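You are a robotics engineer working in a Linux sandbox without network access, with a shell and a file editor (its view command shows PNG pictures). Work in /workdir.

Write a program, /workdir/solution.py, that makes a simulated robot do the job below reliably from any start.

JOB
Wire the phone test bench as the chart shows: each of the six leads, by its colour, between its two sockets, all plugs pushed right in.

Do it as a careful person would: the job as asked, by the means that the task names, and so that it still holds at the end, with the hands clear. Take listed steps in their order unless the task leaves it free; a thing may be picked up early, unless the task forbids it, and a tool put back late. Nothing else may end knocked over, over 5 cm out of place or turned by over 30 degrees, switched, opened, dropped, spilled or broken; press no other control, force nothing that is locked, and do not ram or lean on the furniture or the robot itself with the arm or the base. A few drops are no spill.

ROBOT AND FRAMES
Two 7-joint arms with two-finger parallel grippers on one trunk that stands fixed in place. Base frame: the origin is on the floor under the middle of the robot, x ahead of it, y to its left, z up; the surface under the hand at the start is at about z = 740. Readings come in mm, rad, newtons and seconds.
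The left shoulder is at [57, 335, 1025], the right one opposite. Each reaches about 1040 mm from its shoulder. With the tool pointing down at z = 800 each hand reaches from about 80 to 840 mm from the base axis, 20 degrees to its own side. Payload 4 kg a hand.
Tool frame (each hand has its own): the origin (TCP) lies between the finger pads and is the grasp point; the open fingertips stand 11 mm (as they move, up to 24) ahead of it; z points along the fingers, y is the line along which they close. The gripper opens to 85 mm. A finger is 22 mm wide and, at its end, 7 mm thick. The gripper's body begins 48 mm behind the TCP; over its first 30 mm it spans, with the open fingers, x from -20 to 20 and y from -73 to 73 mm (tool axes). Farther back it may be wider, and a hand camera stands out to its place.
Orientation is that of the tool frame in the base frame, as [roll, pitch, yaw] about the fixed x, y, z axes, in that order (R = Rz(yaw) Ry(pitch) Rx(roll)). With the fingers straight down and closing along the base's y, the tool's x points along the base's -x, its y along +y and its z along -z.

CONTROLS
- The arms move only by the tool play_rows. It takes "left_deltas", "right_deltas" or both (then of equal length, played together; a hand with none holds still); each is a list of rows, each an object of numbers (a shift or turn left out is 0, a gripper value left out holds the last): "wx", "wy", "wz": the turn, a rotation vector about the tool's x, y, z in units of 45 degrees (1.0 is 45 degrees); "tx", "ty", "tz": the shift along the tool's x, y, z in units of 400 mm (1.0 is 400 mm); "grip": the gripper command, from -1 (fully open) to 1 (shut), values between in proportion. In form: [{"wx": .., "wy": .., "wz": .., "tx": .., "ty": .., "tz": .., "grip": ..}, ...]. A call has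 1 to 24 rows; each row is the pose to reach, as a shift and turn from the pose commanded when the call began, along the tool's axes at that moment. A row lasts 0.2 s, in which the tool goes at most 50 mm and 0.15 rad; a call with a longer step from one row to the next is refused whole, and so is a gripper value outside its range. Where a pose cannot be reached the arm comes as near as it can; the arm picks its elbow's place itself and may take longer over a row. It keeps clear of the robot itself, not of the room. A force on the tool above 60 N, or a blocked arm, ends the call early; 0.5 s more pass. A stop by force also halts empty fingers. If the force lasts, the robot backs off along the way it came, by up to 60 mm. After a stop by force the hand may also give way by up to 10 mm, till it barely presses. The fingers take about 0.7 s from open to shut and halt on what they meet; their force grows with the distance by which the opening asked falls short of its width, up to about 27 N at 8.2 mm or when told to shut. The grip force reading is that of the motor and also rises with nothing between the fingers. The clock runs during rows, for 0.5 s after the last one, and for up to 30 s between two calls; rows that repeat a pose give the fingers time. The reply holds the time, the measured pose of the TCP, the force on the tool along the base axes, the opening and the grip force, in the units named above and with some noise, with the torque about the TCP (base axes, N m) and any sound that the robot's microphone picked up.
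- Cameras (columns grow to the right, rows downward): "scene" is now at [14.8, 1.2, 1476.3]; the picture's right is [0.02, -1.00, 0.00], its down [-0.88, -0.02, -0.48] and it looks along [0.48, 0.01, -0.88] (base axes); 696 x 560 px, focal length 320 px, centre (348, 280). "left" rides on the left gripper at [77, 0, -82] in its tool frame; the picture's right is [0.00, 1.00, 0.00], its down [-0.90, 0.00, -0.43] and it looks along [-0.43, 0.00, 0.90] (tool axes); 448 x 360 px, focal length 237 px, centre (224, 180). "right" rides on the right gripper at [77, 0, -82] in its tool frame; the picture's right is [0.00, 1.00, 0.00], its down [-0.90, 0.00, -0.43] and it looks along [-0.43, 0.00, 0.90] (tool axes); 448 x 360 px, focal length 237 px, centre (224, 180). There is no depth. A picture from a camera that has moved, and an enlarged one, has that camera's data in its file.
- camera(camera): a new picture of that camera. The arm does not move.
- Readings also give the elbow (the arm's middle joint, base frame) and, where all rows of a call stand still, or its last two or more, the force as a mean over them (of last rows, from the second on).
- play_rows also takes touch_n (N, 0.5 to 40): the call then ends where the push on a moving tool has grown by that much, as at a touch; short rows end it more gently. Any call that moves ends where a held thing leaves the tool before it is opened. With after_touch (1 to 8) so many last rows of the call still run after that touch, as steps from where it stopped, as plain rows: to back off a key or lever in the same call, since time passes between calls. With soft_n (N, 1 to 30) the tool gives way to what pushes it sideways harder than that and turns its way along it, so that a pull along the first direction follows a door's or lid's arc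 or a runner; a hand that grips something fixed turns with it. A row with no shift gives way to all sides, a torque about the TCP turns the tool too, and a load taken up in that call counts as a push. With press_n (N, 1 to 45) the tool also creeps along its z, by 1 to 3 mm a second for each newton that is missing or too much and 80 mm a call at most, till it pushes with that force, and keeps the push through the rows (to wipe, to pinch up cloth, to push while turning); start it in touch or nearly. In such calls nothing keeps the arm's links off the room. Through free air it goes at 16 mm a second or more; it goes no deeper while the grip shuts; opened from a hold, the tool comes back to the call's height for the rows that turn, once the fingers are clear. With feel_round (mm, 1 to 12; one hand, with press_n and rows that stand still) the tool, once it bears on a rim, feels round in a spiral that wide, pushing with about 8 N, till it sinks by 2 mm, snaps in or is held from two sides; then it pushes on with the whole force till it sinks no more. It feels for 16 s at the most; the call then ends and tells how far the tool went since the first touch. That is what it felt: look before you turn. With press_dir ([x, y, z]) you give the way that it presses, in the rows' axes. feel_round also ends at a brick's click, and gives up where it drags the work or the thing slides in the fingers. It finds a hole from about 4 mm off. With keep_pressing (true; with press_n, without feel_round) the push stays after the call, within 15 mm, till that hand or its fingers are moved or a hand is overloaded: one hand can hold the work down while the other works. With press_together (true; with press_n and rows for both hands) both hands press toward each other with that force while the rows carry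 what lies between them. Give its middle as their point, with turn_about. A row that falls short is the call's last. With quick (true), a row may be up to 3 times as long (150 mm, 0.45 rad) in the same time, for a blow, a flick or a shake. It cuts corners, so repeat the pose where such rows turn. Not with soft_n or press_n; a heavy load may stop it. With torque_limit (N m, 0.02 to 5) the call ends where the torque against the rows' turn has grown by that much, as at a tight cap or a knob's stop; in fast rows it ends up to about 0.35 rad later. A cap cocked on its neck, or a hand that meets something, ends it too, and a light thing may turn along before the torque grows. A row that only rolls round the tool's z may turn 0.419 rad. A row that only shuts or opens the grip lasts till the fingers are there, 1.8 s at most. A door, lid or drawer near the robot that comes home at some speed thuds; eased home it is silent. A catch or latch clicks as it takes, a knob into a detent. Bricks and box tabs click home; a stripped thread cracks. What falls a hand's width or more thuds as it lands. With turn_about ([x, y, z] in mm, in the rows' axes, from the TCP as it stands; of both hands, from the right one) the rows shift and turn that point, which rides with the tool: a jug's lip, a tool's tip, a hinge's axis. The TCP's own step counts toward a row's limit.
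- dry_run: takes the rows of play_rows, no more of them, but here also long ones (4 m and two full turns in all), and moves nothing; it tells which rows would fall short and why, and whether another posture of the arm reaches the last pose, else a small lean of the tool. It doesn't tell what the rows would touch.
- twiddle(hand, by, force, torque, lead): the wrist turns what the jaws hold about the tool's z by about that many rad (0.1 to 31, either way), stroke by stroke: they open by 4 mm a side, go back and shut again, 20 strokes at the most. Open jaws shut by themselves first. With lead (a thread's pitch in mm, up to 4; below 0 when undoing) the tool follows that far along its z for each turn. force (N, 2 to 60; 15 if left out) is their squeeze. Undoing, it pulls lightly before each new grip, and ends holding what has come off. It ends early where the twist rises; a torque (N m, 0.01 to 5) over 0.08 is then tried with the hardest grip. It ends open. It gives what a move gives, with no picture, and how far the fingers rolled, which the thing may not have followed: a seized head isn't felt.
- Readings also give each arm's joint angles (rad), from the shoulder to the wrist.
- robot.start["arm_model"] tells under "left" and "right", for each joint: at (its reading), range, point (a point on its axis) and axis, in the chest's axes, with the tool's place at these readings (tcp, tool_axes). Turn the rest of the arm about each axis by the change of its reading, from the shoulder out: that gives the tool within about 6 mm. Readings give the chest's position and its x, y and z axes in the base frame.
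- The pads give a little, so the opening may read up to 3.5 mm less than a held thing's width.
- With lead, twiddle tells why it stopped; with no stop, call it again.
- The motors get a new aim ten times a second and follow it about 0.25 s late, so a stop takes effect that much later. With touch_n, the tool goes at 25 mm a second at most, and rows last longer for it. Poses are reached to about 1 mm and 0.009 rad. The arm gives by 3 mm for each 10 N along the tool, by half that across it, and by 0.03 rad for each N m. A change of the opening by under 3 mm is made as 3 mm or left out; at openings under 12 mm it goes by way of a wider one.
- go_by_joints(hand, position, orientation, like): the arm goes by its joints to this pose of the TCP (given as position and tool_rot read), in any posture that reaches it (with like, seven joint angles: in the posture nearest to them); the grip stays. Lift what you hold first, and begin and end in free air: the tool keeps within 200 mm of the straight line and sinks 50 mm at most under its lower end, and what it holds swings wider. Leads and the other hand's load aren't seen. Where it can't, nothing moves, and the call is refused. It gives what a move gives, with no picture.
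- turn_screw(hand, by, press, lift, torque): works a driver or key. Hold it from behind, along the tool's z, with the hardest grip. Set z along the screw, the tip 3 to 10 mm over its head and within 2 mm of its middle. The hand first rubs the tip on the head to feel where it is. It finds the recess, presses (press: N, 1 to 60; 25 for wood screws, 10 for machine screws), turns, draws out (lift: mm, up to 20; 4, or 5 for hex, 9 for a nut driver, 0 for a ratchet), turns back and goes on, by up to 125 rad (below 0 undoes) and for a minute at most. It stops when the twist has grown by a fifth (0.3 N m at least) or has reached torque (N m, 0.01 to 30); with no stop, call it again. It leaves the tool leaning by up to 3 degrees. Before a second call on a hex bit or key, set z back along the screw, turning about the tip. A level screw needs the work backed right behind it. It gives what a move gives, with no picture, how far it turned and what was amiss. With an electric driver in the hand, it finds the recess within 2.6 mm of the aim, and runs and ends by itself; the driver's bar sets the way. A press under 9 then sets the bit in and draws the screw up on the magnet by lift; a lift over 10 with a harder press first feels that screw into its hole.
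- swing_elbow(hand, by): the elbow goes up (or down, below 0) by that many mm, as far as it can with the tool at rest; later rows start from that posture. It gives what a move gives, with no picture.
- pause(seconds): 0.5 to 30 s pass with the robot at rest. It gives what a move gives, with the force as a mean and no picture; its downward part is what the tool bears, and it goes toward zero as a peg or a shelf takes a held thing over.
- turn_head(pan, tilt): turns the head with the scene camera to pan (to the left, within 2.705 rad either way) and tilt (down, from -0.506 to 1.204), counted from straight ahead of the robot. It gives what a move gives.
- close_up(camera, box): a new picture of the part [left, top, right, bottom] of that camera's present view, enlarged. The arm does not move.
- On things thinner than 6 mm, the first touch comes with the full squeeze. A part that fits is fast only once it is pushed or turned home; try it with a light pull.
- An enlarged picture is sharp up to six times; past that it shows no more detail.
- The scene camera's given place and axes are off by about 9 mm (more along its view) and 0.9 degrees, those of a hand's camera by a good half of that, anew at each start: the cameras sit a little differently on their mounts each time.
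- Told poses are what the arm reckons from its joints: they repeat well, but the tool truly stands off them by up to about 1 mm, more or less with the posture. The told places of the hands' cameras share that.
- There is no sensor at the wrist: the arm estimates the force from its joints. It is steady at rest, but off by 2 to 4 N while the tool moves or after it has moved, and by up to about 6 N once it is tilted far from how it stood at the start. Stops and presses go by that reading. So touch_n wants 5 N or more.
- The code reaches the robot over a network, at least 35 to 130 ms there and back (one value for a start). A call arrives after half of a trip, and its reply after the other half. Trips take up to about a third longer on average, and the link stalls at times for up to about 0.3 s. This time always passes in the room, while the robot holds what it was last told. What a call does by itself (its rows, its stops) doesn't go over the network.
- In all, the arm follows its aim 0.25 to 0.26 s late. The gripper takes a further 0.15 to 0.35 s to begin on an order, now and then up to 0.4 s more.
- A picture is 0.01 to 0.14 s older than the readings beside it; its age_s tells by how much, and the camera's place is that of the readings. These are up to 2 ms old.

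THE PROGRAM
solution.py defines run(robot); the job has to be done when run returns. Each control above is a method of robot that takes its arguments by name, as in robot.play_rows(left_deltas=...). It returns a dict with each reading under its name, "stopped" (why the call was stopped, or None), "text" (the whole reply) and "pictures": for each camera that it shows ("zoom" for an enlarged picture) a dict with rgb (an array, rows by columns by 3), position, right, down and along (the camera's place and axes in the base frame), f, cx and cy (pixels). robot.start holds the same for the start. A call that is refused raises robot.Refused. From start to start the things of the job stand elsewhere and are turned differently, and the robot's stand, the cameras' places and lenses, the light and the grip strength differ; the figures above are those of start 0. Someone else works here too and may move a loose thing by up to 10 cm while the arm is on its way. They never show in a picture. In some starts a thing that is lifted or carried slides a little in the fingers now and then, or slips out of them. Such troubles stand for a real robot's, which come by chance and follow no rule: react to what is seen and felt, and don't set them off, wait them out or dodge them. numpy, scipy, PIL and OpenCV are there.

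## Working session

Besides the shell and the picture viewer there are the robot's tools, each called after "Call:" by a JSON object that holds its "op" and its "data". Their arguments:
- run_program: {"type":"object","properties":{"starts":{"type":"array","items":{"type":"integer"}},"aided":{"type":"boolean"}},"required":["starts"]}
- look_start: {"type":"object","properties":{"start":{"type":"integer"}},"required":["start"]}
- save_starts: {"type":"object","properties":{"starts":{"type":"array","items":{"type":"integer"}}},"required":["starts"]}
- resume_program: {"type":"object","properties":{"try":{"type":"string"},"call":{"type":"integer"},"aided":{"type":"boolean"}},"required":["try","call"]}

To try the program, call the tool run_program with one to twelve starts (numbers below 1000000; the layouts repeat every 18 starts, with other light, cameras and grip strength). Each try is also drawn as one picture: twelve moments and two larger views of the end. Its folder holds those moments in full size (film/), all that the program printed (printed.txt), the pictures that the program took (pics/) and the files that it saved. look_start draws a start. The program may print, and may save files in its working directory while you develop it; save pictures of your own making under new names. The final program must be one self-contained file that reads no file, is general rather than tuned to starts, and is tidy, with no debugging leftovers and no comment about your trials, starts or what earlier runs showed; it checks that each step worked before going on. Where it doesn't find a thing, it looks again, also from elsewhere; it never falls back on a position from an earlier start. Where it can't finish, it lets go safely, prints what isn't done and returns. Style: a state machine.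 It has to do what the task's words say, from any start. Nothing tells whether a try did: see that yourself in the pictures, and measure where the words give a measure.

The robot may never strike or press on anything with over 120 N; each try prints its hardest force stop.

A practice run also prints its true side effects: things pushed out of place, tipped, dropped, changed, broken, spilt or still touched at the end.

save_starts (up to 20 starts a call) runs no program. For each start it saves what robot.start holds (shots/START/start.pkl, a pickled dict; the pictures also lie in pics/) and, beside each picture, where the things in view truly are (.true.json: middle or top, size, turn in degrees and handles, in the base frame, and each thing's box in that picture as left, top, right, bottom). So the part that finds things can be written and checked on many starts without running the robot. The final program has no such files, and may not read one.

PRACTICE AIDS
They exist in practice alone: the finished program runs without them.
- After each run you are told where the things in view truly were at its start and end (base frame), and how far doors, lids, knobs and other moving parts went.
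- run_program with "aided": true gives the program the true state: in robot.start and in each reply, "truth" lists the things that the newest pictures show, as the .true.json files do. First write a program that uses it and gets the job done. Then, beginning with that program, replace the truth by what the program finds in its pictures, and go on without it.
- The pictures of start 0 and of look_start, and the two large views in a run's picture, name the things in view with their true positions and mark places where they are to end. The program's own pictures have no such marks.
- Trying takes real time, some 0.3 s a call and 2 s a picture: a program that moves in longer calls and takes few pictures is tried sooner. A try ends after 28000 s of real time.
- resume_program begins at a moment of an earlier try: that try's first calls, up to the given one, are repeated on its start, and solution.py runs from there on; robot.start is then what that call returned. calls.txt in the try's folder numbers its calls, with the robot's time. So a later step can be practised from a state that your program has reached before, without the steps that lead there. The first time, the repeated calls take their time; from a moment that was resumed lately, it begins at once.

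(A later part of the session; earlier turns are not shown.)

```bash
cd /workdir/dev; cat src/60_job.py
```

```text
# ---------------------------------------------------------------------- the job

# Leads that lie close to the instruments come first, while no plugs stand in the hand's way.
RANKS = {"red": 0.0, "yellow": 0.2, "white": 0.4, "blue": 0.6, "green": 0.8, "black": 3.0}
LAST = "earth point"   # begun here, the short earth lead leaves its other plug close to the supply
PATIENCE = 20   # how many setbacks and false starts a lead is given
HEAD_POSES = ((0.0, 0.95), (0.15, 0.8), (-0.15, 1.1))


class Job:
    """The state machine: each state does its step and returns the next state."""

    def __init__(self, robot):
        self.robot, self.room, self.cameras = robot, Room(), Cameras(robot)
        self.arms = [Arm(robot, name, self.room, self.cameras) for name in ("left", "right")]
        self.arms[0].other, self.arms[1].other = self.arms[1], self.arms[0]
        self.bench = self.table = self.planner = None
        self.plugged = {}            # socket: the Handling that put its plug in
        self.tries = Counter()       # socket: how often in a row a plug has been brought to it
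        self.doubts = Counter()      # socket: how often in a row its plug has not looked home
        self.felt_home = set()       # sockets whose plugs were doubted, and pushed again
        self.plugs = {}              # colour: the lead's loose plugs, as last seen
        self.covered = {}            # colour: how many other leads lie across that one
        self.colour = self.handling = None
        self.setbacks = Counter()
        self.false_starts = Counter()   # how often a first plug had to come out of a socket again
        self.awkward = []            # where plugs lay that gave trouble

    def run(self, state):
        while state:
            try:
                state = state()
            except Exception as trouble:   # a failed step, a refused call or a picture that makes no sense
                print(trouble)
                if not isinstance(trouble, Trouble): note(_tb.format_exc())  #DBG
                note('TROUBLE', trouble, len(self.robot.log))  #DBG
                self.setbacks[self.colour] += 1
                state = self.recover if self.setbacks[self.colour] < PATIENCE + 3 else None
        self.finish()

    def sockets_of(self, colour, plugged):
        return [name for name in CHART[colour].sockets if (name in self.plugged) == plugged]

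    def park(self):
        for arm in self.arms:
            arm.park()

    # ---- finding things and deciding

    def survey(self):
        """Find the bench, and calibrate the three cameras on its sockets."""
        self.park()
        pan, tilt = HEAD_POSES[self.setbacks[None] % len(HEAD_POSES)]
        self.robot.turn_head(pan=pan, tilt=tilt)
        self.bench = Bench(self.cameras)
        self.bench.survey_from_head()
        self.room.furnish(self.bench.origin, self.plugged)
        for arm in self.arms:
            self.bench.survey_from_hand(arm)
            arm.park()
        note('bench', self.bench.origin, self.bench.misfit)  #DBG
        self.table = Table(self.cameras, self.bench)
        self.planner = Planner(self.arms, self.room, self.bench, self.table)
        return self.inspect

    def inspect(self):
        """See how the leads lie now, and choose the next one: a begun one, or else one that lies on top."""
        self.park()
        self.handling = None
        self.room.furnish(self.bench.origin, self.plugged)
        waiting = [colour for colour, lead in CHART.items() if self.sockets_of(colour, False)
                   and self.setbacks[colour] + sum(self.false_starts[name] for name in lead.sockets) < PATIENCE]
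        if not waiting:
            return self.verify
        self.table.look()
        self.plugs = {colour: self.table.loose_plugs(colour, self.plugged) for colour in waiting}
        note('plugs', {c: [(p.pose.p - self.bench.origin).round().tolist() + [round(heading_of(p.pose.R[:, 0])), round(p.score, 2)] for p in P] for c, P in self.plugs.items() if self.sockets_of(c, True)})  #DBG
        cords = {colour: self.table.trace(colour, [plug.pose.at(-2, 0, 0) for plug in plugs])
                 for colour, plugs in self.plugs.items() if len(plugs) == 2}
        self.covered = {colour: sum(self.table.lies_on(other, colour, cords) for other in set(cords) - {colour})
                        if colour in cords else 0 for colour in waiting}
        self.colour = min(waiting, key=lambda colour: RANKS[colour] + 4 * self.covered[colour]
                          + self.setbacks[colour] ** 0.5 - 14 * len(self.sockets_of(colour, True)))
        return self.choose if self.plugs[self.colour] else self.search

    def search(self):
        """Look for the lead's plugs with the hands' cameras, one half of the table each."""
        for arm in self.arms:
            eye, axes = self.bench.origin + (-150, 220 * arm.side, 420), turn(Y, 5) @ DOWN @ arm.mount.R
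            views = [Pose(eye, turn(Z, yaw) @ axes) @ arm.mount.inverse() for yaw in (0, 30, -30)]
            if not self.plugs[self.colour] and any(arm.reach(view) for view in views):
                self.table.look(arm.name)
                self.plugs[self.colour] = self.table.loose_plugs(self.colour, self.plugged)
                note('  search', arm.name, [(p.pose.p - self.bench.origin).round().tolist() + [round(heading_of(p.pose.R[:, 0])), round(p.score, 2)] for p in self.plugs[self.colour]], len(self.robot.log))  #DBG
                arm.park()
        self.table.look()
        return self.choose

    def choose(self):
        """Choose a plug and its socket.  Where no plug can be taken, the lead has to be moved."""
        plugs, sockets = self.plugs[self.colour], self.sockets_of(self.colour, False)
        best, least = None, np.inf
        for plug, socket in product(plugs, sockets):
            troubles = sum(np.linalg.norm(plug.pose.p - place) < 25 for place in self.awkward)
            transfer = self.planner.best(plug, socket) if troubles < 2 and plug.kind == SOCKETS[socket].kind else None
            if transfer:
                crossed = any((other.pose.p[1] - plug.pose.p[1]) * (SOCKETS[name].y - SOCKETS[socket].y) < 0
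                              for other in plugs for name in sockets)
                cost = transfer.cost + 3 * crossed + 2 * (troubles + self.false_starts[socket] + (socket == LAST))
                if cost < least:
                    best, least = transfer, cost
        if best is None:
            self.awkward.clear()
            return self.tug if len(sockets) == 2 else self.unplug
        note('==', best.plug.colour, best.socket, best.arm.name, best.lean, round(best.cost, 1), best.plug.pose.p - self.bench.origin, round(heading_of(best.plug.pose.R[:, 0])), 'floor', round(self.table.floor_beside(best.plug) - self.bench.origin[2], 1), 'call', len(self.robot.log), self.robot.clock)  #DBG
        self.handling = Handling(best, self.planner)
        self.plugs[self.colour] = [plug for plug in plugs if plug is not best.plug]
        return self.pick

    # ---- one plug

    def pick(self):
        """Measure the plug from close by and grip it, from another posture if that is needed."""
        handling = self.handling
        handling.arm.travel(handling.transfer.posture)
        handling.measure()
        transfer = self.planner.best(handling.plug, handling.socket, handling.arm)
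        if transfer is None:
            handling.arm.park()
            transfer = self.planner.best(handling.plug, handling.socket)
            note('  replanned', transfer and (transfer.arm.name, transfer.lean, transfer.cost))  #DBG
            if transfer is None:
                self.awkward.append(handling.plug.pose.p)
                raise Trouble(f"the {self.colour} plug lies awkwardly")
            handling = self.handling = Handling(transfer, self.planner)
            handling.arm.travel(transfer.posture)
        handling.grip(transfer)
        return self.carry

    def carry(self):
        """Bring the plug to its socket.  A first plug must leave the other one free, and where it can be taken."""
        handling = self.handling
        other = OTHER_END[handling.socket]
        handy = other in self.plugged or not self.covered[self.colour] and any(
            self.planner.stays_handy(free, other, handling.cord_starts()) for free in self.plugs[self.colour])
        handling.carry()
        return self.insert if handy else self.lay_out

    def lay_out(self):
        socket = self.handling.socket
        side = sum(plug.pose.p[1] - self.bench.place(socket)[1] for plug in self.plugs[self.colour])
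        self.handling.lay_out(self.planner.laying_spots(socket, side))
        return self.insert

    def insert(self):
        """Plug in.  A cord close by the socket is stepped over or pushed aside, by turns."""
        handling, socket = self.handling, self.handling.socket
        self.tries[socket] += 1
        low, high = sorted(SOCKETS[name].y for name in CHART[self.colour].sockets)
        if OTHER_END[socket] in self.plugged and any(low < spanned.y < high and spanned.kind == "banana"
                                                     for name, spanned in SOCKETS.items() if name not in self.plugged):
            handling.arch_cord()
        clutter = self.table.clutter(self.colour, Pose(handling.seat.p, np.eye(3)), (-20, 8), 10)
        may_trap_cord = handling.plug.kind == "banana" and clutter > 20
        note('  crowd', round(clutter), self.tries[socket])  #DBG
        if may_trap_cord == self.tries[socket] % 2:
            handling.step_over()
        handling.line_up()
        handling.feel_rim()
        handling.find_hole()
        handling.push_home()
        if handling.proud and (handling.arm.snapped or handling.springy) and self.tries[socket] % 3:
            note('  caught', len(self.robot.log))  #DBG
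            handling.pull_out()
            return self.insert
        if not handling.arm.snapped or handling.proud and self.tries[socket] < 6:
            raise Trouble(f"the {self.colour} plug does not go home in {socket}")
        del self.tries[socket]
        self.felt_home.clear()
        self.awkward.clear()
        return self.release

    def release(self):
        self.plugged[self.handling.socket] = self.handling
        del self.doubts[self.handling.socket]
        self.handling.let_go()
        return self.inspect

    # ---- putting things right

    def tug(self):
        """Pinch the cord of a lead whose plugs cannot be taken, and draw it to the open table."""
        self.setbacks[self.colour] += 1
        for pose in self.planner.pinches(self.colour, self.plugs[self.colour])[:16]:
            arm = self.arms[int(pose.p[1] < 0)]
            arm.other.park()
            behind = pose.p[0] - self.bench.origin[0]
            goal = pose + X * (-170 - behind if behind > -120 else 60)
            stations = [pose, pose + 30 * Z, goal + 30 * Z, goal + 3 * Z]
            if arm.reach(pose + 150 * Z) and arm.can_follow([pose + 80 * Z] + stations, 4 + OPENING):
                note('== tug', self.colour, arm.name, pose.p - self.bench.origin, round(heading_of(pose.R[:, 0])), 'call', len(self.robot.log), self.robot.clock)  #DBG
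                arm.move(pose + 15 * Z, stride=15, gap=4 + OPENING, rest=2)
                arm.play(arm.rows_through([pose], 3, 0.1) + [pose], touch_n=7)
                arm.set_gap(0)
                note('  pinched', arm.gap)  #DBG
                if arm.gap < 0.8:
                    raise Trouble(f"the fingers missed the {self.colour} cord")
                arm.move(*stations[1:], stride=8, touch_n=SNAG)
                arm.set_gap(4 + OPENING)
                arm.withdraw()
                return self.inspect
        raise Trouble(f"the {self.colour} lead cannot be taken anywhere")

    def take_again(self, socket):
        self.colour, self.handling = COLOUR_OF[socket], self.plugged[socket]
        self.handling.regrip()
        del self.plugged[socket]
        self.room.furnish(self.bench.origin, self.plugged)
        self.handling.check_hold()

    def unplug(self):
        """Take a lead's first plug out again to lay out the other one; every third time, begin the lead anew."""
        note('== unplug', self.colour, 'call', len(self.robot.log), self.robot.clock)  #DBG
        socket = self.sockets_of(self.colour, True)[0]
        self.take_again(socket)
        self.handling.pull_out()
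        self.false_starts[socket] += 1
        return self.recover if self.plugs[self.colour] and self.false_starts[socket] % 3 == 0 else self.lay_out

    def verify(self):
        """Look at every plug once more.  One that does not look home is gripped and pushed again."""
        whole = self.cameras.whole("scene")
        for socket, handling in list(self.plugged.items()):
            if socket in self.felt_home or self.doubts[socket] == 3:
                continue
            picture = self.cameras.enlarge("scene", whole, cube_round(self.bench.place(socket) + 15 * Z, 30))
            gap = handling.gap_seen(Sight(picture, COLOUR_OF[socket], self.cameras.gain["scene"]))
            if gap is None:
                del self.plugged[socket]
                return self.inspect
            if gap > 2.5:
                note('== doubt', socket, 'call', len(self.robot.log), self.robot.clock)  #DBG
                self.doubts[socket] += 1
                self.take_again(socket)
                handling.push(19)
                if handling.proud and self.setbacks[self.colour] < PATIENCE / 2:
                    self.setbacks[self.colour] += 3
                    handling.pull_out()
                    return self.insert
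                self.felt_home.add(socket)
                return self.release
            del self.doubts[socket]
        return None

    def recover(self):
        """Put down what is held, open the fingers and get the hands out from among the cords."""
        handling = self.handling
        if handling and handling.let_go_at is None:
            self.awkward.append(handling.plug.pose.p)
            handling.put_back()
        self.handling = None
        for arm in self.arms:
            if not arm.parked:
                arm.set_gap(max(arm.gap, 26))
                arm.withdraw()
        return self.inspect if self.planner else self.survey

    def finish(self):
        """Leave the hands open and clear, and say what is not done."""
        for arm in self.arms:
            try:
                if not arm.parked:
                    arm.set_gap(30)
                    arm.withdraw()
                    arm.park()
            except (Trouble, self.robot.Refused) as trouble:
                print(trouble)
        undone = [f"{COLOUR_OF[name]} lead in {name}" for name in SOCKETS
                  if name not in self.plugged or self.doubts[name]]
        print("Not done: " + "; ".join(undone) if undone else "All twelve plugs are in.")


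def run(robot):
    job = Job(robot)
    job.run(job.survey)
```

```bash
cd /workdir/dev; cat build.sh; ./build.sh final; wc -l ../solution.py; grep -n -i -E 'DBG|note\(|open\(|pickle|truth|start [0-9]|trial' ../solution.py; python3 -m pyflakes ../solution.py 2>&1 | head; python3 lint.py | tail -5; cat src/30_bench.py
```

```text
#!/bin/bash
cd /workdir/dev
if [ "$1" = final ]; then cat src/*.py | grep -v '#DBG' > ../solution.py; else cat src/*.py dbg.py $1 > ../solution.py; fi
python3 -m py_compile ../solution.py && echo built
built
1913 ../solution.py
python3.13: No module named pyflakes
unused arch_cord 1434 {'stop'}
once __add__
once __matmul__
once __sub__
attrs never read set()
# -------------------------------------------------------------------- the bench

def socket_outline(kind):
    """Points, normals and part numbers of a socket's collar and of its metal rim."""
    if kind == "banana":
        angles = np.arange(40) * np.pi / 20
        normals = np.tile(np.column_stack([np.cos(angles), np.sin(angles)]), (2, 1))
        return normals * np.repeat([8.45, 3.2], 40)[:, None], normals, np.repeat([0, 2], 40)
    rim = (3.5, 7.3) if kind == "usb_a" else (2.55, 5.45)
    points, normals, parts = [], [], []
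    for (part, half), axis, sign in product(enumerate(((7.0, 11.3), rim)), (0, 1), (-1, 1)):
        along, across = np.eye(2)[1 - axis], sign * np.eye(2)[axis]
        for share in np.linspace(-0.8, 0.8, 10):
            points.append((across + share * along) * half)
            normals.append(across)
            parts.append(2 * part + axis)
    return np.array(points), np.array(normals), np.array(parts)


def socket_response(picture, place, kind, reach, step):
    """How well a socket's outline fits at each level shift of up to reach from the place."""
    points, normals, _ = socket_outline(kind)
    half = int(13 / step)
    margin = reach + half * step
    patch = picture.sample(level_grid(place - margin * (X + Y), (2 * margin, 2 * margin), step))
    field = edge_field(patch, 1.1, 0.03)
    stamp = np.zeros((2 * half + 1, 2 * half + 1, 2), np.float32)
    cells = np.round(points / step).astype(int) + half
    doubled = np.column_stack([normals[:, 1] ** 2 - normals[:, 0] ** 2, 2 * normals[:, 0] * normals[:, 1]])
    np.add.at(stamp, (cells[:, 0], cells[:, 1]), doubled / len(points))
    return cv2.matchTemplate(field, stamp, cv2.TM_CCORR)


def centre_socket(picture, place, kind):
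    """The exact middle of a socket that is nearly at the place, or None if it is not clear."""
    points, normals, parts = socket_outline(kind)
    image = cv2.GaussianBlur(picture.rgb.astype(np.float32), (0, 0), 0.7)
    offsets = np.linspace(-1.2, 1.2, 33)
    design = np.column_stack([normals, np.eye(4)[parts]])
    for _ in range(2):
        lines = np.pad(points[:, None] + normals[:, None] * offsets[:, None], ((0, 0), (0, 0), (0, 1)))
        change = np.diff(picture.sample(place + lines, image), axis=1)
        edges = np.where(parts[:, None] < 2, np.linalg.norm(change, axis=-1), np.maximum(-change[..., 2], 0))
        peaks = np.maximum(edges - 0.6 * edges.max(1, keepdims=True), 0) + 1e-9
        found = peaks @ (offsets[1:] + offsets[:-1]) / 2 / peaks.sum(1)
        weights = np.ones(len(points))
        for _ in range(5):
            fit = np.linalg.lstsq(design * weights[:, None], found * weights, rcond=None)[0]
            weights = 1 / np.hypot(1, (found - design @ fit) / 0.12)
        place = place + np.r_[fit[:2], 0]
    return place if np.median(np.abs(found - design @ fit)) < 0.2 else None


class Bench:
    """Where the row of sockets is.  Sightings of it also calibrate the three cameras."""

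    def __init__(self, cameras):
        self.cameras = cameras
        cameras.error = {name: np.zeros(6) for name in cameras.error}
        self.origin, self.yaw = None, 0.0
        self.offsets = np.zeros((len(SOCKETS), 3))
        self.sightings = []
        self.misfit = None

    def place(self, name):
        return self.places(self.origin, self.yaw, self.offsets)[list(SOCKETS).index(name)]

    @staticmethod
    def places(origin, yaw, offsets):
        layout = np.array([(0, socket.y, socket.z) for socket in SOCKETS.values()])
        return origin + (layout + offsets) @ turn(Z, yaw).T

    def find_roughly(self, picture):
        """Match the instruments' colours in a view from the head."""
        step, corner, inset = 3.0, np.array([300.0, -650, TABLE_Z + 35]), np.array([70.0, 400, 35])
        view = picture.sample(level_grid(corner, (650, 1300), step)).astype(np.float32)
        model = level_grid(-inset, (170, 810), step)
        paint = np.broadcast_to(np.float32(TABLE_PAINT), model.shape).copy()
        for case in CASES:
            paint[(model[..., 0] > CASE_FRONT - 15) & (model[..., 0] < case.back)
                  & (model[..., 1] > case.right) & (model[..., 1] < case.left)] = case.paint

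        def hues(image):
            logs = np.log(image + 10)
            return logs - 0.7 * logs.mean(-1, keepdims=True)

        match = cv2.matchTemplate(hues(view), hues(paint), cv2.TM_CCOEFF_NORMED)
        cell = np.unravel_index(match.argmax(), match.shape)
        if match.max() < 0.4:
            raise Trouble("the bench is not in view")
        self.origin = corner + np.r_[np.array(cell) * step, 0] + inset * (1, 1, -1)

    def sight(self, camera, picture, reach):
        """Find the sockets in a picture, first all together, then each by itself."""
        step = 0.4
        names = [name for name in SOCKETS if picture.shows(cube_round(self.place(name), (11, 13, 0))).all()]
        if len(names) < 2:
            return 0
        maps = [socket_response(picture, self.place(n), SOCKETS[n].kind, reach, step) for n in names]
        loose = [ndimage.maximum_filter(m, 13) for m in maps]
        spread = np.array([SOCKETS[name].y for name in names])
        spread = (spread - spread.mean()) / max(np.ptp(spread), 1) / step
        best = None
        for stretch, slant in product((0, -6, 6, -12, 12, -18, 18), (0, -6, 6, -12, 12)):
            shifts = np.round(np.outer(spread, (slant, stretch))).astype(int)
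            total = sum(ndimage.shift(m, -s, order=0) for m, s in zip(loose, shifts))
            total = ndimage.uniform_filter(total, 7)
            if best is None or total.max() > best[0]:
                best = total.max(), np.array(np.unravel_index(total.argmax(), total.shape)) + shifts
        count = 0
        for name, response, cell in zip(names, maps, best[1]):
            low = np.clip(cell - 10, 0, len(response) - 1)
            window = response[low[0]:low[0] + 21, low[1]:low[1] + 21]
            peak = low + np.unravel_index(window.argmax(), window.shape)
            place = centre_socket(picture, self.place(name) + np.r_[peak * step - reach, 0], SOCKETS[name].kind)
            if window.max() > 0.4 and place is not None:
                self.sightings.append((camera, list(SOCKETS).index(name), picture, picture.project(place)))
                count += 1
        if count:
            self.adjust()
        return count

    def adjust(self):
        """Fit the cameras' errors and the sockets' places to all sightings."""
        names = list(self.cameras.error)
        camera = np.array([names.index(s[0]) for s in self.sightings])
        socket = np.array([s[1] for s in self.sightings])
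        p, R = (np.array([getattr(s[2].told, part) for s in self.sightings]) for part in "pR")
        seen = np.array([(s[3] - s[2].centre) / s[2].focal for s in self.sightings])
        spread = np.array([[7, 7, 14, 0.012, 0.012, 0.012]] + [[4, 4, 9, 0.007, 0.007, 0.007]] * 2)
        noise = np.where(camera == 0, 0.5, 0.25)[:, None]

        def misses(values):
            errors = values[:18].reshape(3, 6) * spread
            points = self.places(values[18:21], values[21], values[22:].reshape(-1, 3))[socket]
            local = np.einsum("nij,ni->nj", R, points - p) - errors[camera, :3]
            local = Rotation.from_rotvec(-errors[camera, 3:]).apply(local)
            return local[:, :2] - seen * local[:, 2:]

        def residuals(values):
            scaled = misses(values) / noise
            return np.r_[(scaled / (1 + (scaled / 3) ** 2) ** 0.25).ravel(), values[:18],
                         (values[20] - TABLE_Z) / 3, values[21] / 2, values[22:] / 0.3]

        errors = np.array([self.cameras.error[name] for name in names]) / spread
        values = least_squares(residuals, np.r_[errors.ravel(), self.origin, self.yaw, self.offsets.ravel()],
                               method="lm").x
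        self.cameras.error = dict(zip(names, values[:18].reshape(3, 6) * spread))
        self.origin, self.yaw, self.offsets = values[18:21], values[21], values[22:].reshape(-1, 3)
        self.misfit = float(np.percentile(np.linalg.norm(misses(values), axis=1), 80))

    def survey_from_head(self):
        whole = self.cameras.whole("scene")
        self.find_roughly(whole)
        seen = 0
        for middle in (210, -210, 0):
            view = Picture(whole.data, self.cameras.error["scene"])
            picture = self.cameras.enlarge("scene", view, cube_round(self.origin + (0, middle, 45), (40, 165, 20)))
            seen += self.sight("scene", picture, 22)
        if seen < 6:
            raise Trouble("the head's camera does not find the sockets")

    def survey_from_hand(self, arm):
        """Look at the sockets with the wrist turned in several ways, one view of each group."""
        groups = [[(210, 0, 0, 240), (170, 0, -12, 240), (130, -15, -20, 240)],
                  [(150, 55, -5, 230), (190, 45, -15, 230), (110, 30, -25, 230)],
                  [(-70, 0, -35, 230), (0, -25, -35, 230), (60, 0, -35, 230), (100, 0, -20, 230)],
                  [(90, -60, -10, 290), (150, -50, -15, 290), (40, -45, -25, 290)],
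                  [(-190, -35, -30, 240), (-130, -45, -35, 260), (-60, -40, -30, 260), (30, -20, -15, 240)]]
        good_views = 0
        for group in groups:
            for along, yaw, pitch, distance in group:
                target = self.origin + (0, along * arm.side, 50)
                axes = turn(Z, yaw * arm.side) @ turn(Y, pitch) @ DOWN @ arm.mount.R
                if arm.reach(Pose(target - distance * axes[:, 2], axes) @ arm.mount.inverse()):
                    arm.play([arm.aim] * 2)
                    picture = arm.look(cube_round(target, (20, 105, 15)))[0]
                    good_views += self.sight(arm.name, picture, 14 if good_views else 34) >= 2
                    break
        if good_views < 3 or self.misfit > 1.0:
            raise Trouble(f"the {arm.name} camera does not find the sockets")
```

```bash
cd /workdir/dev; cat src/40_plugs.py src/45_table.py | grep -v '#DBG'
```

```text
# --------------------------------------------------------------- seeing the plugs

# Colours as they look once the table top is balanced to TABLE_PAINT.
PAINTS = {
    "green": [(68, 157, 86), (25, 75, 32)],
    "red": [(211, 68, 62), (120, 30, 26)],
    "white": [(250, 245, 236), (170, 163, 152)],
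    "yellow": [(226, 186, 53), (150, 118, 26)],
    "blue": [(69, 112, 199), (36, 58, 108)],
    "black": [(63, 62, 61), (25, 24, 23)],
    "room": [TABLE_PAINT, (100, 81, 57), (116, 152, 128), (148, 177, 197), (105, 89, 153), (215, 125, 50)],
}


def likenesses(image, gain):
    """For each lead, how much each pixel has its colour rather than any other (0 to 1)."""
    def features(rgb):
        r, g, b = np.moveaxis(np.log(np.float32(rgb) + 5), -1, 0)
        return np.stack([r - g, b - g, 0.1 * (r + g + b)], -1)

    seen = features(image * np.float32(gain))
    apart = {name: np.sqrt(np.min([((seen - f) ** 2).sum(-1) for f in features(paints)], axis=0))
             for name, paints in PAINTS.items()}
    result = {}
    for colour in CHART:
        other = np.min([d for name, d in apart.items() if name != colour], axis=0)
        result[colour] = np.clip(2 * other / (other + apart[colour] + 0.02) - 0.5, 0, 1)
    return result


def plug_parts(kind):
    """The corners of a plug's three convex parts: body, metal tip and neck."""
    def ring(x, width, height, bevel):
        w, h = width / 2, height / 2
        return [(x, sy * y, sz * z) for y, z in ((w, h - bevel), (w - bevel, h)) for sy in (-1, 1) for sz in (-1, 1)]

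    s = SHAPES[kind]
    taper, narrowing, rounding = (3.0, 1.7, 0.29) if kind == "banana" else (1.5, 1.3, 0.05)
    body = [p for x, less in ((0, 1.5), (-0.75, 0), (0.75 - s.length, 0), (-s.length, 1.5))
            for p in ring(x, s.width - less, s.height - less, s.bevel)]
    tip = [p for x, less in ((0, 0), (s.pin - taper, 0), (s.pin, narrowing))
           for p in ring(x, s.pin_width - less, s.pin_height - less, rounding * (s.pin_height - less))]
    return np.array(body), np.array(tip), np.array(ring(-s.length, 7, 7, 2) + ring(-s.length - NECK, 5, 5, 1.5))


def beyond_hull(points, corners):
    """How far points of a plane lie outside the convex hull of the corners (inside: below 0)."""
    hull = cv2.convexHull(np.float32(corners))[:, 0]
    normals = np.float32(unit((np.roll(hull, -1, 0) - hull)[:, ::-1] * (1, -1)))
    return (np.tensordot(normals, np.float32(points), (1, -1)).T - (normals * hull).sum(1)).T.max(0)


class Sight:
    """One picture, made ready for fitting a plug of one colour."""

    def __init__(self, picture, colour, gain):
        self.picture = picture
        self.tones = cv2.GaussianBlur(np.sqrt(picture.rgb.astype(np.float32)), (0, 0), 0.8)
        self.likeness = likenesses(self.tones ** 2, gain)[colour]

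    def outline(self, pose, parts):
        """Points of the body's and the tip's outline: in the plug's frame, their normals, their part."""
        pixels = [self.picture.project(pose.at(part)) for part in parts]
        spacing = 1.3 / self.picture.mm_per_pixel(pose.p)
        found = []
        for index in (0, 1):
            order = cv2.convexHull(np.float32(pixels[index]), returnPoints=False)[:, 0]
            along = pixels[index][np.roll(order, -1)] - pixels[index][order]
            counts = np.round(np.linalg.norm(along, axis=1) / spacing).astype(int)
            edge = np.repeat(np.arange(len(order)), counts)
            share = ((np.arange(len(edge)) - (np.cumsum(counts) - counts)[edge] + 0.5) / counts[edge])[:, None]
            points = (1 - share) * parts[index][order[edge]] + share * parts[index][np.roll(order, -1)[edge]]
            normals = unit(along[edge][:, ::-1] * (1, -1))
            beyond = self.picture.project(pose.at(points)) + 0.3 * spacing * normals
            keep = np.all((beyond > 3) & (beyond < self.picture.size - 3), axis=1)
            for cover in pixels[:index] + pixels[index + 1:]:
                keep &= beyond_hull(beyond, cover) > 0
            found.append((points[keep], normals[keep], np.full(keep.sum(), index)))
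        return [np.concatenate(column) for column in zip(*found)]

    def edges(self, pose, parts, reach):
        """How far outward (mm) the edge is seen from each outline point, how clearly, and the slopes."""
        points, normals, part = self.outline(pose, parts)
        scale = self.picture.mm_per_pixel(pose.p)
        step = max(0.5 * scale, reach / 24)
        offsets = np.arange(-round(reach / step) - 5, round(reach / step) + 6) * step
        lines = self.picture.project(pose.at(points))[:, None] + normals[:, None] * offsets[:, None] / scale
        if not len(lines):
            return np.zeros(0), np.zeros(0), np.zeros((0, 6)), part
        tones, likeness = sample(self.tones, lines), sample(self.likeness, lines)
        change = np.linalg.norm(tones[:, 6:-4] - tones[:, 4:-6], axis=-1) / min(2 * step / scale, 3)
        inside, outside = likeness[:, :-10], likeness[:, 10:]
        fitting = np.where(part[:, None] == 0, (0.1 + inside) * (1.1 - outside), 0.6)
        strength = np.sqrt(change) * fitting * np.exp(-0.5 * (offsets[5:-5] / (0.7 * reach)) ** 2)
        near = np.abs(np.arange(change.shape[1]) - strength.argmax(1)[:, None]) <= 3
        peak = np.maximum(change * near - 0.6 * (change * near).max(1, keepdims=True), 0) + 1e-9 * near
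        clear = np.minimum(strength.max(1) / 0.45, 1)

        camera = self.picture.pose
        local = (pose.at(points) - camera.p) @ camera.R
        across = np.column_stack([normals, -(normals * local[:, :2]).sum(1) / local[:, 2]]) @ camera.R.T @ pose.R
        return peak @ offsets[5:-5] / peak.sum(1), clear, np.hstack([across, np.cross(points, across)]), part


def slide_seen(sight, kind, pose, roll):
    """How far a plug has slid along its axis: to where its body's ends and its tip show best."""
    shape, body = SHAPES[kind], plug_parts(kind)[0] @ turn(X, roll).T
    xs, slides = np.arange(-shape.length - 10, shape.pin + 14, 0.25), np.arange(-8, 12, 0.25)

    def steps(half_width, height):
        strip = pose.at(level_grid(np.array([xs[0], -half_width, height]), (np.ptp(xs), 2 * half_width), 0.25))
        slopes = ndimage.gaussian_filter1d(sight.picture.sample(strip, sight.tones), 1.5, axis=0, order=1)
        return np.minimum(np.linalg.norm(slopes, axis=-1), 0.35).mean(1)

    top, tip = steps(0.7 * body[:, 1].max(), body[:, 2].max() - 0.7), steps(1.0, 0.0)
    shown = sum(np.interp(slides + x, xs, strip) for x, strip in ((0, top), (-shape.length, top), (shape.pin, tip)))
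    return slides[np.argmax(shown - 0.012 * np.abs(slides))]


def side_seen(sight, kind, pose):
    """How far to its side a held plug is: to the line that mirrors it and the fingers best."""
    shape, step = SHAPES[kind], 0.125
    strip = level_grid(np.array([4 - shape.length, -16, 0]), (shape.length + shape.pin - 8, 32), step)[::8]
    slopes = ndimage.gaussian_filter1d(sight.picture.sample(pose.at(strip), sight.tones), 2.0, axis=1, order=1)
    edges = np.minimum(np.linalg.norm(slopes, axis=-1), 0.12)
    mirrored = sum(np.convolve(row, row) for row in edges - edges.mean(1, keepdims=True))
    sides = np.arange(len(mirrored)) * step / 2 - 16
    return sides[np.argmax(np.where(np.abs(sides) < 5, mirrored, -np.inf))]


def tip_seen(sight, kind, pose, roll):
    """How far to the side of that line the plug's tip is: to where both its edges show best."""
    half, step = (plug_parts(kind)[1] @ turn(X, roll).T)[:, 1].max(), 0.1
    strip = level_grid(np.array([1.5, -10, 0]), (SHAPES[kind].pin - 3.5, 20), step)
    slopes = ndimage.gaussian_filter1d(sight.picture.sample(pose.at(strip), sight.tones), 2.0, axis=1, order=1)
    edges = np.minimum(np.linalg.norm(slopes, axis=-1), 0.15).mean(0)
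    ys, sides = strip[0, :, 1], np.arange(-2.5, 2.5, step)
    shown = ndimage.gaussian_filter1d(np.interp(sides - half, ys, edges) * np.interp(sides + half, ys, edges), 2)
    return sides[np.argmax(shown)]


def is_reversed(sights, kind, pose):
    """Whether more of the lead's colour shows at the tip's end of a plug than at the cord's end."""
    def colour_at(x):
        strip = pose.at(level_grid(np.array([x - 1.5, -3, 0]), (3, 6), 0.5))
        return np.mean([cv2.blur(sight.picture.sample(strip, sight.likeness), (4, 1)).max(1) for sight in sights])

    return np.mean([colour_at(x) - colour_at(-SHAPES[kind].length - x) for x in (6, 12.5)]) > 0.2


def fit_plug(sights, kind, guess, spread, reaches, roll=0.0):
    """Fit a plug's outline to the pictures.

    The spread tells how far it may be from the guess: along its three axes (mm)
    and about them (degrees).  The plug is rolled by some degrees within its frame.
    Returns the pose, and the share of the body's outline that is found again in
    the pictures.
    """
    parts, pose = [part @ turn(X, roll).T for part in plug_parts(kind)], guess
    stiffness = np.diag(1 / np.r_[spread[:3], np.radians(spread[3:])] ** 2)
    for reach in reaches:
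        found, clear, slopes, part = (np.concatenate(c) for c in zip(*[s.edges(pose, parts, reach) for s in sights]))
        if len(found) < 8:
            return guess, 0.0
        away = guess.inverse() @ pose
        drift, step = np.r_[away.p, rotation_vector(away.R)], np.zeros(6)
        for tolerance in (0.5, 0.3, 0.2, 0.15):
            weights = clear / (1 + ((found - slopes @ step) / (tolerance * reach)) ** 2) ** 2 / (0.5 * reach) ** 2
            step = np.linalg.solve(slopes.T * weights @ slopes + stiffness,
                                   slopes.T @ (weights * found) - stiffness @ drift)
        pose = pose @ Pose(step[:3], Rotation.from_rotvec(step[3:]).as_matrix())
    agrees = clear * np.exp(-0.5 * ((found - slopes @ step) / (0.35 * reach)) ** 2)
    return pose, float(agrees[part == 0].sum() / max((part == 0).sum(), 8))
# ------------------------------------------------------- the table seen from above

Plug = namedtuple("Plug", "colour kind pose score")
PLAN_CORNER, PLAN_SIZE = np.array([TABLE_EDGE + 2, -600, 6]), (480, 1160)


def plug_stamp(outlines, colour):
    """Weights that add up to 1 on a plug whose body, tip and neck have these corners."""
    cells = np.moveaxis(np.mgrid[-35:36, -35:36], 0, -1)
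    body, tip, neck = (beyond_hull(cells, corners) for corners in outlines)
    around = (body > 0) & (body < 4) & (tip > 0) & (neck > 0)
    body, tip, neck = body < -0.5, (tip < 0) & (body > 0), (neck < -0.5) & (body > 0)
    metal = 0.0 if colour == "white" else -0.2
    return np.float32(sum(weight * area / max(area.sum(), 1)
                          for weight, area in ((0.8, body), (0.2, neck), (-0.8, around), (metal, tip))))


class Table:
    """A plan of the table from the head's camera, 1 mm to the cell, with the leads on it."""

    def __init__(self, cameras, bench):
        self.cameras, self.bench = cameras, bench
        self.first = None
        self.corner = self.eye = None
        self.likeness, self.others = {}, {}   # colour: where that lead is seen, and where any other is

    def look(self, camera="scene"):
        """Make a new plan.  A hand's camera gives only the open table that it sees past its fingers."""
        self.corner = self.bench.origin + PLAN_CORNER
        grid = level_grid(self.corner, PLAN_SIZE, 1.0)
        whole = self.cameras.whole(camera)
        self.eye, plan = whole.pose.p, whole.sample(grid)
        for along in (350, -380, 0):
            part = cube_round(self.bench.origin + (-75, along, 10), (215, 200, 0))
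            picture = self.cameras.enlarge(camera, whole, part)
            shown = picture.shows(grid, 3)
            plan[shown] = picture.sample(grid)[shown]
        x, y, _ = np.moveaxis(grid - self.bench.origin, -1, 0)
        seen = (x < CASE_FRONT - 3) & (np.abs(y) < 490) & whole.shows(grid)
        if camera != "scene":
            seen &= whole.project(grid)[..., 1] < 0.58 * whole.size[1]
        self.cameras.gain[camera] = TABLE_PAINT / np.median(plan[seen], axis=0)
        plan = cv2.GaussianBlur(plan * np.float32(self.cameras.gain[camera]), (0, 0), 0.6)
        if self.first is None:
            self.first = plan
        if camera == "scene":
            seen |= cv2.GaussianBlur(np.abs(np.log((plan + 10) / (self.first + 10))).max(-1), (0, 0), 1) > 0.2
        self.likeness = {colour: likeness * seen for colour, likeness in likenesses(plan, np.ones(3)).items()}
        solid = {colour: ndimage.grey_opening(np.maximum(2 * likeness - 1, 0), 2)   # without mixed edge pixels
                 for colour, likeness in self.likeness.items()}
        self.others = {colour: sum(solid.values()) - own for colour, own in solid.items()}

    def cell(self, points):
        """Where in the plan points appear, as (row, column)."""
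        rays = np.asarray(points, float) - self.eye
        return (self.eye + rays * (self.corner[2] - self.eye[2]) / rays[..., 2:] - self.corner)[..., :2]

    def point(self, cell, height):
        """The point at this height over the table that appears in a cell."""
        ray = self.corner + np.r_[cell, 0] - self.eye
        return self.eye + ray * (self.bench.origin[2] + height - self.eye[2]) / ray[2]

    def clutter(self, colour, frame, xs, half_width):
        """How many square mm of other leads lie in a strip along a frame's x."""
        zone = frame.at([(x, y, 0) for x in range(*xs) for y in np.arange(-half_width, half_width)])
        return ndimage.map_coordinates(self.others[colour], self.cell(zone).T, order=1).sum()

    def floor_beside(self, plug):
        """How low the fingertips may come beside a plug without catching another lead's cord."""
        half_width = (SHAPES[plug.kind].width + OPENING) / 2 + 9
        crowded = self.clutter(plug.colour, plug.pose - 3 * Z, (-27, -9), half_width) > 8
        return self.bench.origin[2] + (4.4 if crowded else 0.8)

    def resting_point(self, cell, half_height):
        """The same for something that lies on an instrument, if that is seen there, or on the table."""
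        for case in CASES:
            x, y, _ = self.point(cell, case.height + half_height) - self.bench.origin
            if CASE_FRONT < x < case.back and case.right < y < case.left:
                return self.point(cell, case.height + half_height)
        return self.point(cell, half_height)

    def loose_plugs(self, colour, plugged):
        """The plugs of a lead that are in none of its sockets, as far as they are seen."""
        likeness = self.likeness[colour].copy()
        kinds = [SOCKETS[name].kind for name in CHART[colour].sockets if name not in plugged]
        for name in set(CHART[colour].sockets) & set(plugged):
            ends = self.cell(self.bench.place(name) + np.outer((0, 32), Z))[:, ::-1].astype(int)
            cv2.line(likeness, tuple(ends[0]), tuple(ends[1]), 0, 26)
        padded = np.pad(likeness, 48)
        blobs = cv2.GaussianBlur(likeness, (0, 0), 3.5)
        spots = []
        for _ in range(5):
            row, column = np.unravel_index(blobs.argmax(), blobs.shape)
            if blobs.max() < 0.4:
                break
            cv2.circle(blobs, (int(column), int(row)), 24, 0, -1)
            patch = padded[row:row + 97, column:column + 97]
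            spots.append({kind: self.match_plug(patch, np.array([row, column]), colour, kind) for kind in set(kinds)})
        best, best_total = [], 0
        for choice in product(range(len(spots) + 1), repeat=len(kinds)):
            plugs = [spots[i][kind] for i, kind in zip(choice, kinds) if i < len(spots) and spots[i][kind].score > 0.4]
            total = sum(plug.score for plug in plugs)
            if total > best_total and (len(plugs) < 2 or np.linalg.norm(plugs[0].pose.p - plugs[1].pose.p) > 10):
                best, best_total = plugs, total
        return best

    def match_plug(self, patch, cell, colour, kind):
        shape, parts, best = SHAPES[kind], plug_parts(kind), None
        middle = self.resting_point(cell, shape.height / 2)
        for heading in range(0, 360, 5):
            axes = turn(Z, heading)
            pose = Pose(middle + shape.length / 2 * axes[:, 0], axes)
            stamp = plug_stamp([self.cell(pose.at(part)) - cell for part in parts], colour)
            match = cv2.matchTemplate(patch, stamp, cv2.TM_CCORR)
            if best is None or match.max() > best.score:
                shift = np.r_[np.unravel_index(match.argmax(), match.shape), 13] - 13
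                best = Plug(colour, kind, pose + shift, float(match.max()))
        return best

    def cord_pieces(self, colour):
        """Frames, with x along the cord, at which a lead lies straight on the open table."""
        likeness = self.likeness[colour][:int(CASE_FRONT - TABLE_EDGE) - 15].astype(np.float32)
        ridge = cv2.GaussianBlur(likeness, (0, 0), 1.5)
        field = cv2.GaussianBlur(edge_field(np.dstack([100 * likeness ** 2] * 3), 1.5, 0.3), (0, 0), 5)
        found = (ridge > 0.25) & (ridge == ndimage.maximum_filter(ridge, 7)) & (np.linalg.norm(field, axis=-1) > 0.3)
        return [Pose(self.point(cell, 2.0), turn(Z, -heading_of(field[tuple(cell)]) / 2))
                for cell in np.argwhere(found)]

    def trace(self, colour, ends):
        """The cells of a lead's cord between two points, in steps of 2 mm."""
        cost = 1 / (0.03 + cv2.GaussianBlur(self.likeness[colour], (0, 0), 1.0)[::2, ::2] ** 2)
        number = np.arange(cost.size).reshape(cost.shape)
        here = number[1:-1, 1:-1].ravel()
        ways = [(0, 1), (1, 0), (1, 1), (1, -1)]
        there = np.concatenate([here + rows * cost.shape[1] + columns for rows, columns in ways])
        here, lengths = np.tile(here, 4), np.repeat(np.linalg.norm(ways, axis=1), len(here))
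        graph = sparse.csr_matrix((lengths * (cost.flat[here] + cost.flat[there]), (here, there)), (cost.size,) * 2)
        first, last = (number[tuple(np.clip(cell // 2, 1, np.array(cost.shape) - 2).astype(int))]
                       for cell in self.cell(ends))
        before = dijkstra(graph, directed=False, indices=last, return_predecessors=True)[1]
        path = [first]
        while path[-1] != last:
            path.append(before[path[-1]])
        return 2 * np.column_stack(np.unravel_index(path, cost.shape))

    def lies_on(self, upper, lower, cords):
        """Whether one lead's cord or plug is seen across the cord of another."""
        cells = cords[lower]
        cells = np.vstack([cells, (cells[1:] + cells[:-1]) // 2])
        hidden = cells[self.likeness[upper][tuple(cells.T)] > self.likeness[lower][tuple(cells.T)] + 0.4]
        return bool(np.any(np.linalg.norm(hidden[:, None] - cords[upper], axis=-1) < 8))
```

```bash
cd /workdir/dev; cat src/50_plan.py | grep -v '#DBG'; cat dbg.py
```

```text
# ------------------------------------------------------------ planning a transfer

HOVER = 80.0          # how high over its grasp the hand arrives and looks
CORD_START = (-45.0, 0.0, 0.0)   # where a cord begins to bend, in its plug's frame
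Transfer = namedtuple("Transfer", "cost arm plug socket lean grasp carry seat posture")


def upright_frame(plug):
    """A lying plug's frame turned so that z is its upper side, and its width in that frame."""
    shape, axis = SHAPES[plug.kind], plug.pose.R[:, 0]
    level = axes_from(axis, Z)
    if plug.kind == "banana":
        return Pose(plug.pose.p, level), shape.width
    roll = np.degrees(np.arctan2(plug.pose.R[:, 1] @ level[:, 2], plug.pose.R[:, 1] @ level[:, 1]))
    roll = (roll + 90) % 180 - 90
    on_edge = abs(roll) > 60
    roll -= 90 * np.sign(roll) * on_edge
    return Pose(plug.pose.p, level @ turn(X, np.clip(0.5 * roll, -10, 10))), shape.height if on_edge else shape.width


def grasp_pose(frame, lean, floor):
    """The tool's pose on a plug: leaning back over the cord, the fingertips just behind the face."""
    sine, cosine = np.sin(np.radians(lean)), np.cos(np.radians(lean))
    axes = axes_from((cosine, 0, sine), (sine, 0, -cosine))
    tips = np.array([-4.5 - FINGER_HALF * cosine, 0, FINGER_HALF * sine - 5.5])
    pose = frame @ Pose(tips - FINGER_END * axes[:, 2], axes)
    corners = pose.at([(x, y, FINGER_END) for x in (-FINGER_HALF, FINGER_HALF) for y in (-16, 16)])
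    return pose + Z * max(floor - corners[:, 2].min(), 0)


class Planner:
    """Chooses the arm, the lean of the hand and the posture for taking a plug to a socket."""

    def __init__(self, arms, room, bench, table):
        self.arms, self.room, self.bench, self.table = arms, room, bench, table
        self.offered = {colour: [] for colour in CHART}   # where free plugs were meant to be laid before

    def carry(self, grasp, held, seat, way):
        """Poses from lifting a plug to holding it upright in front of its socket.

        Half way, the hand has made a share of its swing and leans by some degrees: the way.
        """
        lifted = grasp + Z * 50
        front = (seat + 30 * (seat.R[:, 2] + Z)) @ held.inverse()
        heading = heading_of(np.cross(Z, lifted.R[:, 1]))
        swing = (heading_of(np.cross(Z, front.R[:, 1])) - heading + 180) % 360 - 180
        middle = (lifted.p + front.p) / 2
        middle[0] = min(middle[0], self.bench.origin[0] - 75)
        middle[2] = max(lifted.p[2], front.p[2])
        return [lifted, Pose(middle, turn(Z, heading + way[0] * swing) @ turn(Y, way[1]) @ turn(X, 180)), front]

    def seats(self, plug, width, socket):
        """The plug's poses in the socket that are worth trying, each with its cost."""
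        shape = SHAPES[plug.kind]
        if plug.kind == "banana":
            yaws = [(yaw, abs(yaw) / 60) for yaw in (0, -25, 25, -50, 50, -80, 80)]
        else:
            yaws = [(0, 0), (180, 2)] if width == shape.width else [(-90, 1), (90, 1)]
        return [(Pose(self.bench.place(socket), turn(Z, yaw + self.bench.yaw) @ axes_from(-Z, -X)), cost)
                for yaw, cost in yaws]

    def options(self, plug, socket, floor, way):
        """Transfers for which the hand has room, as yet without an arm."""
        frame, width = upright_frame(plug)
        for (seat, cost), lean in product(self.seats(plug, width, socket), (45, 37, 53, 30, 61)):
            grasp = grasp_pose(frame, lean, floor)
            held = grasp.inverse() @ frame
            carry = self.carry(grasp, held, seat, way)
            seated = seat @ held.inverse()
            stations = [grasp + Z * HOVER, grasp] + carry + [seated + Z * 22, seated]
            path = stations[:1]
            for station, count in zip(stations[1:], (2, 1, 5, 5, 1, 1)):
                path += path[-1].steps_to(station, count, None)
            p, R = np.array([pose.p for pose in path]), np.array([pose.R for pose in path])
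            room = min(self.room.hand_clearance(p[:3], R[:3], width + OPENING).min(),
                       self.room.hand_clearance(p[3:], R[3:], width + 6).min())
            if room > 1.5:
                cost += abs(lean - 45) / 16 + max(8 - room, 0) / 3
                yield Transfer(cost, None, plug, socket, lean, grasp, carry, seat, None), p, R

    def best(self, plug, socket, arm=None):
        """The best transfer, or None.  A given arm is to go on from the posture it is in."""
        found, floor = [], self.table.floor_beside(plug)
        for way in ((0.5, 0), (0, 40), (1, -40), (0.5, 45), (0.5, -45)):
            found += filter(None, [self.best_by_way(plug, socket, floor, arm, way)])
            if found and found[-1].cost < 2.5:
                break
        return min(found, key=lambda transfer: transfer.cost, default=None)

    def best_by_way(self, plug, socket, floor, arm, way):
        options = list(self.options(plug, socket, floor, way))
        if not options:
            return None
        p, R = np.array([o[1] for o in options]), np.array([o[2] for o in options])
        best = None
        for candidate in [arm] if arm else self.arms:
            if arm:
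                index = np.arange(len(options))
                start = arm.chain.solve(np.tile(arm.joints, (len(index), 1)), p[:, 0], R[:, 0], 8)[0]
            else:
                start, index = candidate.postures(p[:, 0], R[:, 0], 300 // len(options) + 10)
            if not len(start):
                continue
            q, margin, room = start, np.full(len(start), 0.4), np.full(len(start), 60.0)
            for step in range(p.shape[1]):
                q, miss = candidate.chain.solve(q, p[index, step], R[index, step], 3)
                margin = np.minimum(margin, np.where(miss < 0.02, candidate.chain.margin(q), -1))
                room = np.minimum(room, candidate.body_clearance(q, PARKING))
            costs = np.array([options[i][0].cost for i in index]) + 20 * (0.4 - margin) ** 2 + (60 - room) / 40
            costs += 0.3 * (start[:, 5] < 0) + 0.1 * np.abs(start - PARKING).max(1)
            costs[(margin < (0.02 if arm else 0.08)) | (room < 10)] = np.inf
            i = costs.argmin()
            if costs[i] < (best.cost if best else np.inf):
                best = options[index[i]][0]._replace(cost=float(costs[i]), arm=candidate, posture=start[i])
        return best

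    def stays_handy(self, free, socket, cord_starts):
        """Whether a lead's free plug can still be taken to the socket once its other end has gone this way.

        A cord that is nearly taut also swings the plug round, to point away from the other end.
        """
        frame, length = upright_frame(free)[0], CHART[free.colour].length
        for start in cord_starts:
            away = (frame.p - start) * (1, 1, 0)
            reach = np.sqrt(max(length ** 2 - (start[2] - frame.p[2]) ** 2, 0))
            if np.linalg.norm(away) > reach:
                frame = Pose(frame.p - away + reach * unit(away), axes_from(away, Z))
        frames = [Pose(frame.p, turn(Z, slew) @ frame.R) for slew in (-8, 8)]
        if np.linalg.norm(away) > 0.75 * reach:
            frames.append(Pose(frame.p, axes_from(unit(away) - 0.25 * X, Z)))
        return all(self.best(free._replace(pose=frame), socket) for frame in frames)

    def laying_spots(self, socket, side):
        """Over which spots to let a lead hang, so that its free plug can be taken afterwards; the best first.

        The cord arches to the side that it came from, so the plug comes to lie a little
        farther round to that side, as far from the socket as the cord lets it.
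        """
        colour, other, spots, second_best = COLOUR_OF[socket], OTHER_END[socket], [], []
        length, foot = CHART[colour].length, self.bench.origin + (0, SOCKETS[socket].y, 5)
        for angle, sign in product(range(6, 82, 5), (-1, 1)):
            axes = turn(Z, 180 - sign * angle)
            frame = Pose(foot + (length - SOCKETS[socket].z) * axes[:, 0], axes)
            x, y, _ = frame.p - self.bench.origin
            if TABLE_EDGE + max(45, length / 8) < x < -110 and abs(y) < 440:
                used = sum(np.linalg.norm(frame.p - place) < 30 for place in self.offered[colour])
                cost = (abs(x + 160) / 40 + 4 * (side * sign < 0) + 2 * used + max(37 - angle, 0) / 8
                        + self.table.clutter(colour, frame, (-45, 15), 25) / 150)
                spots.append((cost, frame, sign))
        for _, frame, sign in sorted(spots, key=lambda spot: spot[0])[:16]:
            askew = [Pose(frame.p + 15 * X, frame.R @ turn(Z, sign * slew)) for slew in (-8, 24)]
            handy = [self.best(Plug(colour, SOCKETS[other].kind, pose, 1.0), other) for pose in askew]
            spot = foot + 0.85 * length * turn(Z, sign * 1800 / length) @ frame.R[:, 0]
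            if all(handy):
                self.offered[colour].append(frame.p)
                yield spot
            elif any(handy):
                second_best.append((frame.p, spot))
        for place, spot in second_best:
            self.offered[colour].append(place)
            yield spot

    def pinches(self, colour, plugs):
        """Upright poses of a hand in which it can pinch a lead's cord, the best first."""
        found = []
        for piece, flip in product(self.table.cord_pieces(colour), (0, 180)):
            pose = Pose(np.r_[piece.p[:2], self.bench.origin[2] + FINGER_END + 0.8], turn(Z, flip) @ piece.R @ DOWN)
            room = self.room.hand_clearance(pose.p, pose.R, 4 + OPENING)
            from_plug = min((np.linalg.norm(plug.pose.p - piece.p) for plug in plugs), default=70)
            if room > 2 and from_plug > 45:
                found.append((max(12 - room, 0) / 3 + abs(from_plug - 70) / 40
                              + self.table.clutter(colour, piece, (-12, 12), 17) / 20, pose))
        return [pose for _, pose in sorted(found, key=lambda pinch: pinch[0])]


# ---- development only
import pickle as _pickle, time as _time, traceback as _tb
np.set_printoptions(precision=2, suppress=True, linewidth=200)
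class Logged:
    def __init__(s, robot):
        s._r = robot; s.start = robot.start; s.Refused = robot.Refused; s.log = []; s.clock = 0; s.t0=_time.time()
    def __getattr__(s, name):
        f = getattr(s._r, name)
        def call(**k):
            try: r = f(**k)
            except s.Refused as e:
                s.log.append((name, k, 'REFUSED ' + str(e))); print('   refused', name, e); raise
            s.clock = r.get('clock', s.clock)
            rr = dict(r)
            if 'pictures' in rr:
                rr['pictures'] = {c: dict(p, rgb=cv2.imencode('.png', np.asarray(p['rgb']))[1]) for c, p in rr['pictures'].items()}
            s.log.append((name, k, rr))
            if name=='camera' and k.get('camera')=='scene' and r.get('truth'):
                try:
                    T=r['truth']; T=T['things'] if isinstance(T,dict) else T
                    note('  standing',len(s.log),[(t['name'][:3],round(t['centre'][1]),t['centre'][2],t.get('foot_top_z')) for t in sorted(T,key=lambda t:-t['centre'][1]) if 'plug' in t['name'] and t['centre'][2]>775])
                except Exception as e: note('  standing?',e,str(r['truth'])[:300])
            if r.get('stopped'): print('   stopped', len(s.log), name, r['stopped'])
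            return r
        return call
    def save(s, **extra):
        _pickle.dump(dict(start=s.start, log=s.log, **extra), open('log.pkl', 'wb'))
import builtins as _b
_logf = open('notes.txt', 'w')
def note(*a): _b.print(*a, file=_logf); _logf.flush()
def rel(a,b):
    d=a.inverse()@b; return np.r_[d.p,np.degrees(rotation_vector(d.R))]
def print(*a): note('PRINT',*a)
def run(robot):
    robot=Logged(robot); job=None
    try:
        job=Job(robot); job.run(job.survey); note('END',len(job.plugged),robot.clock,round(_time.time()-robot.t0),'cpu',round(_time.process_time()))
    except Exception: note(_tb.format_exc())
    finally:
        robot.save(origin=job.bench.origin,error=job.cameras.error,yaw=job.bench.yaw,offsets=job.bench.offsets,gain=job.cameras.gain)
```

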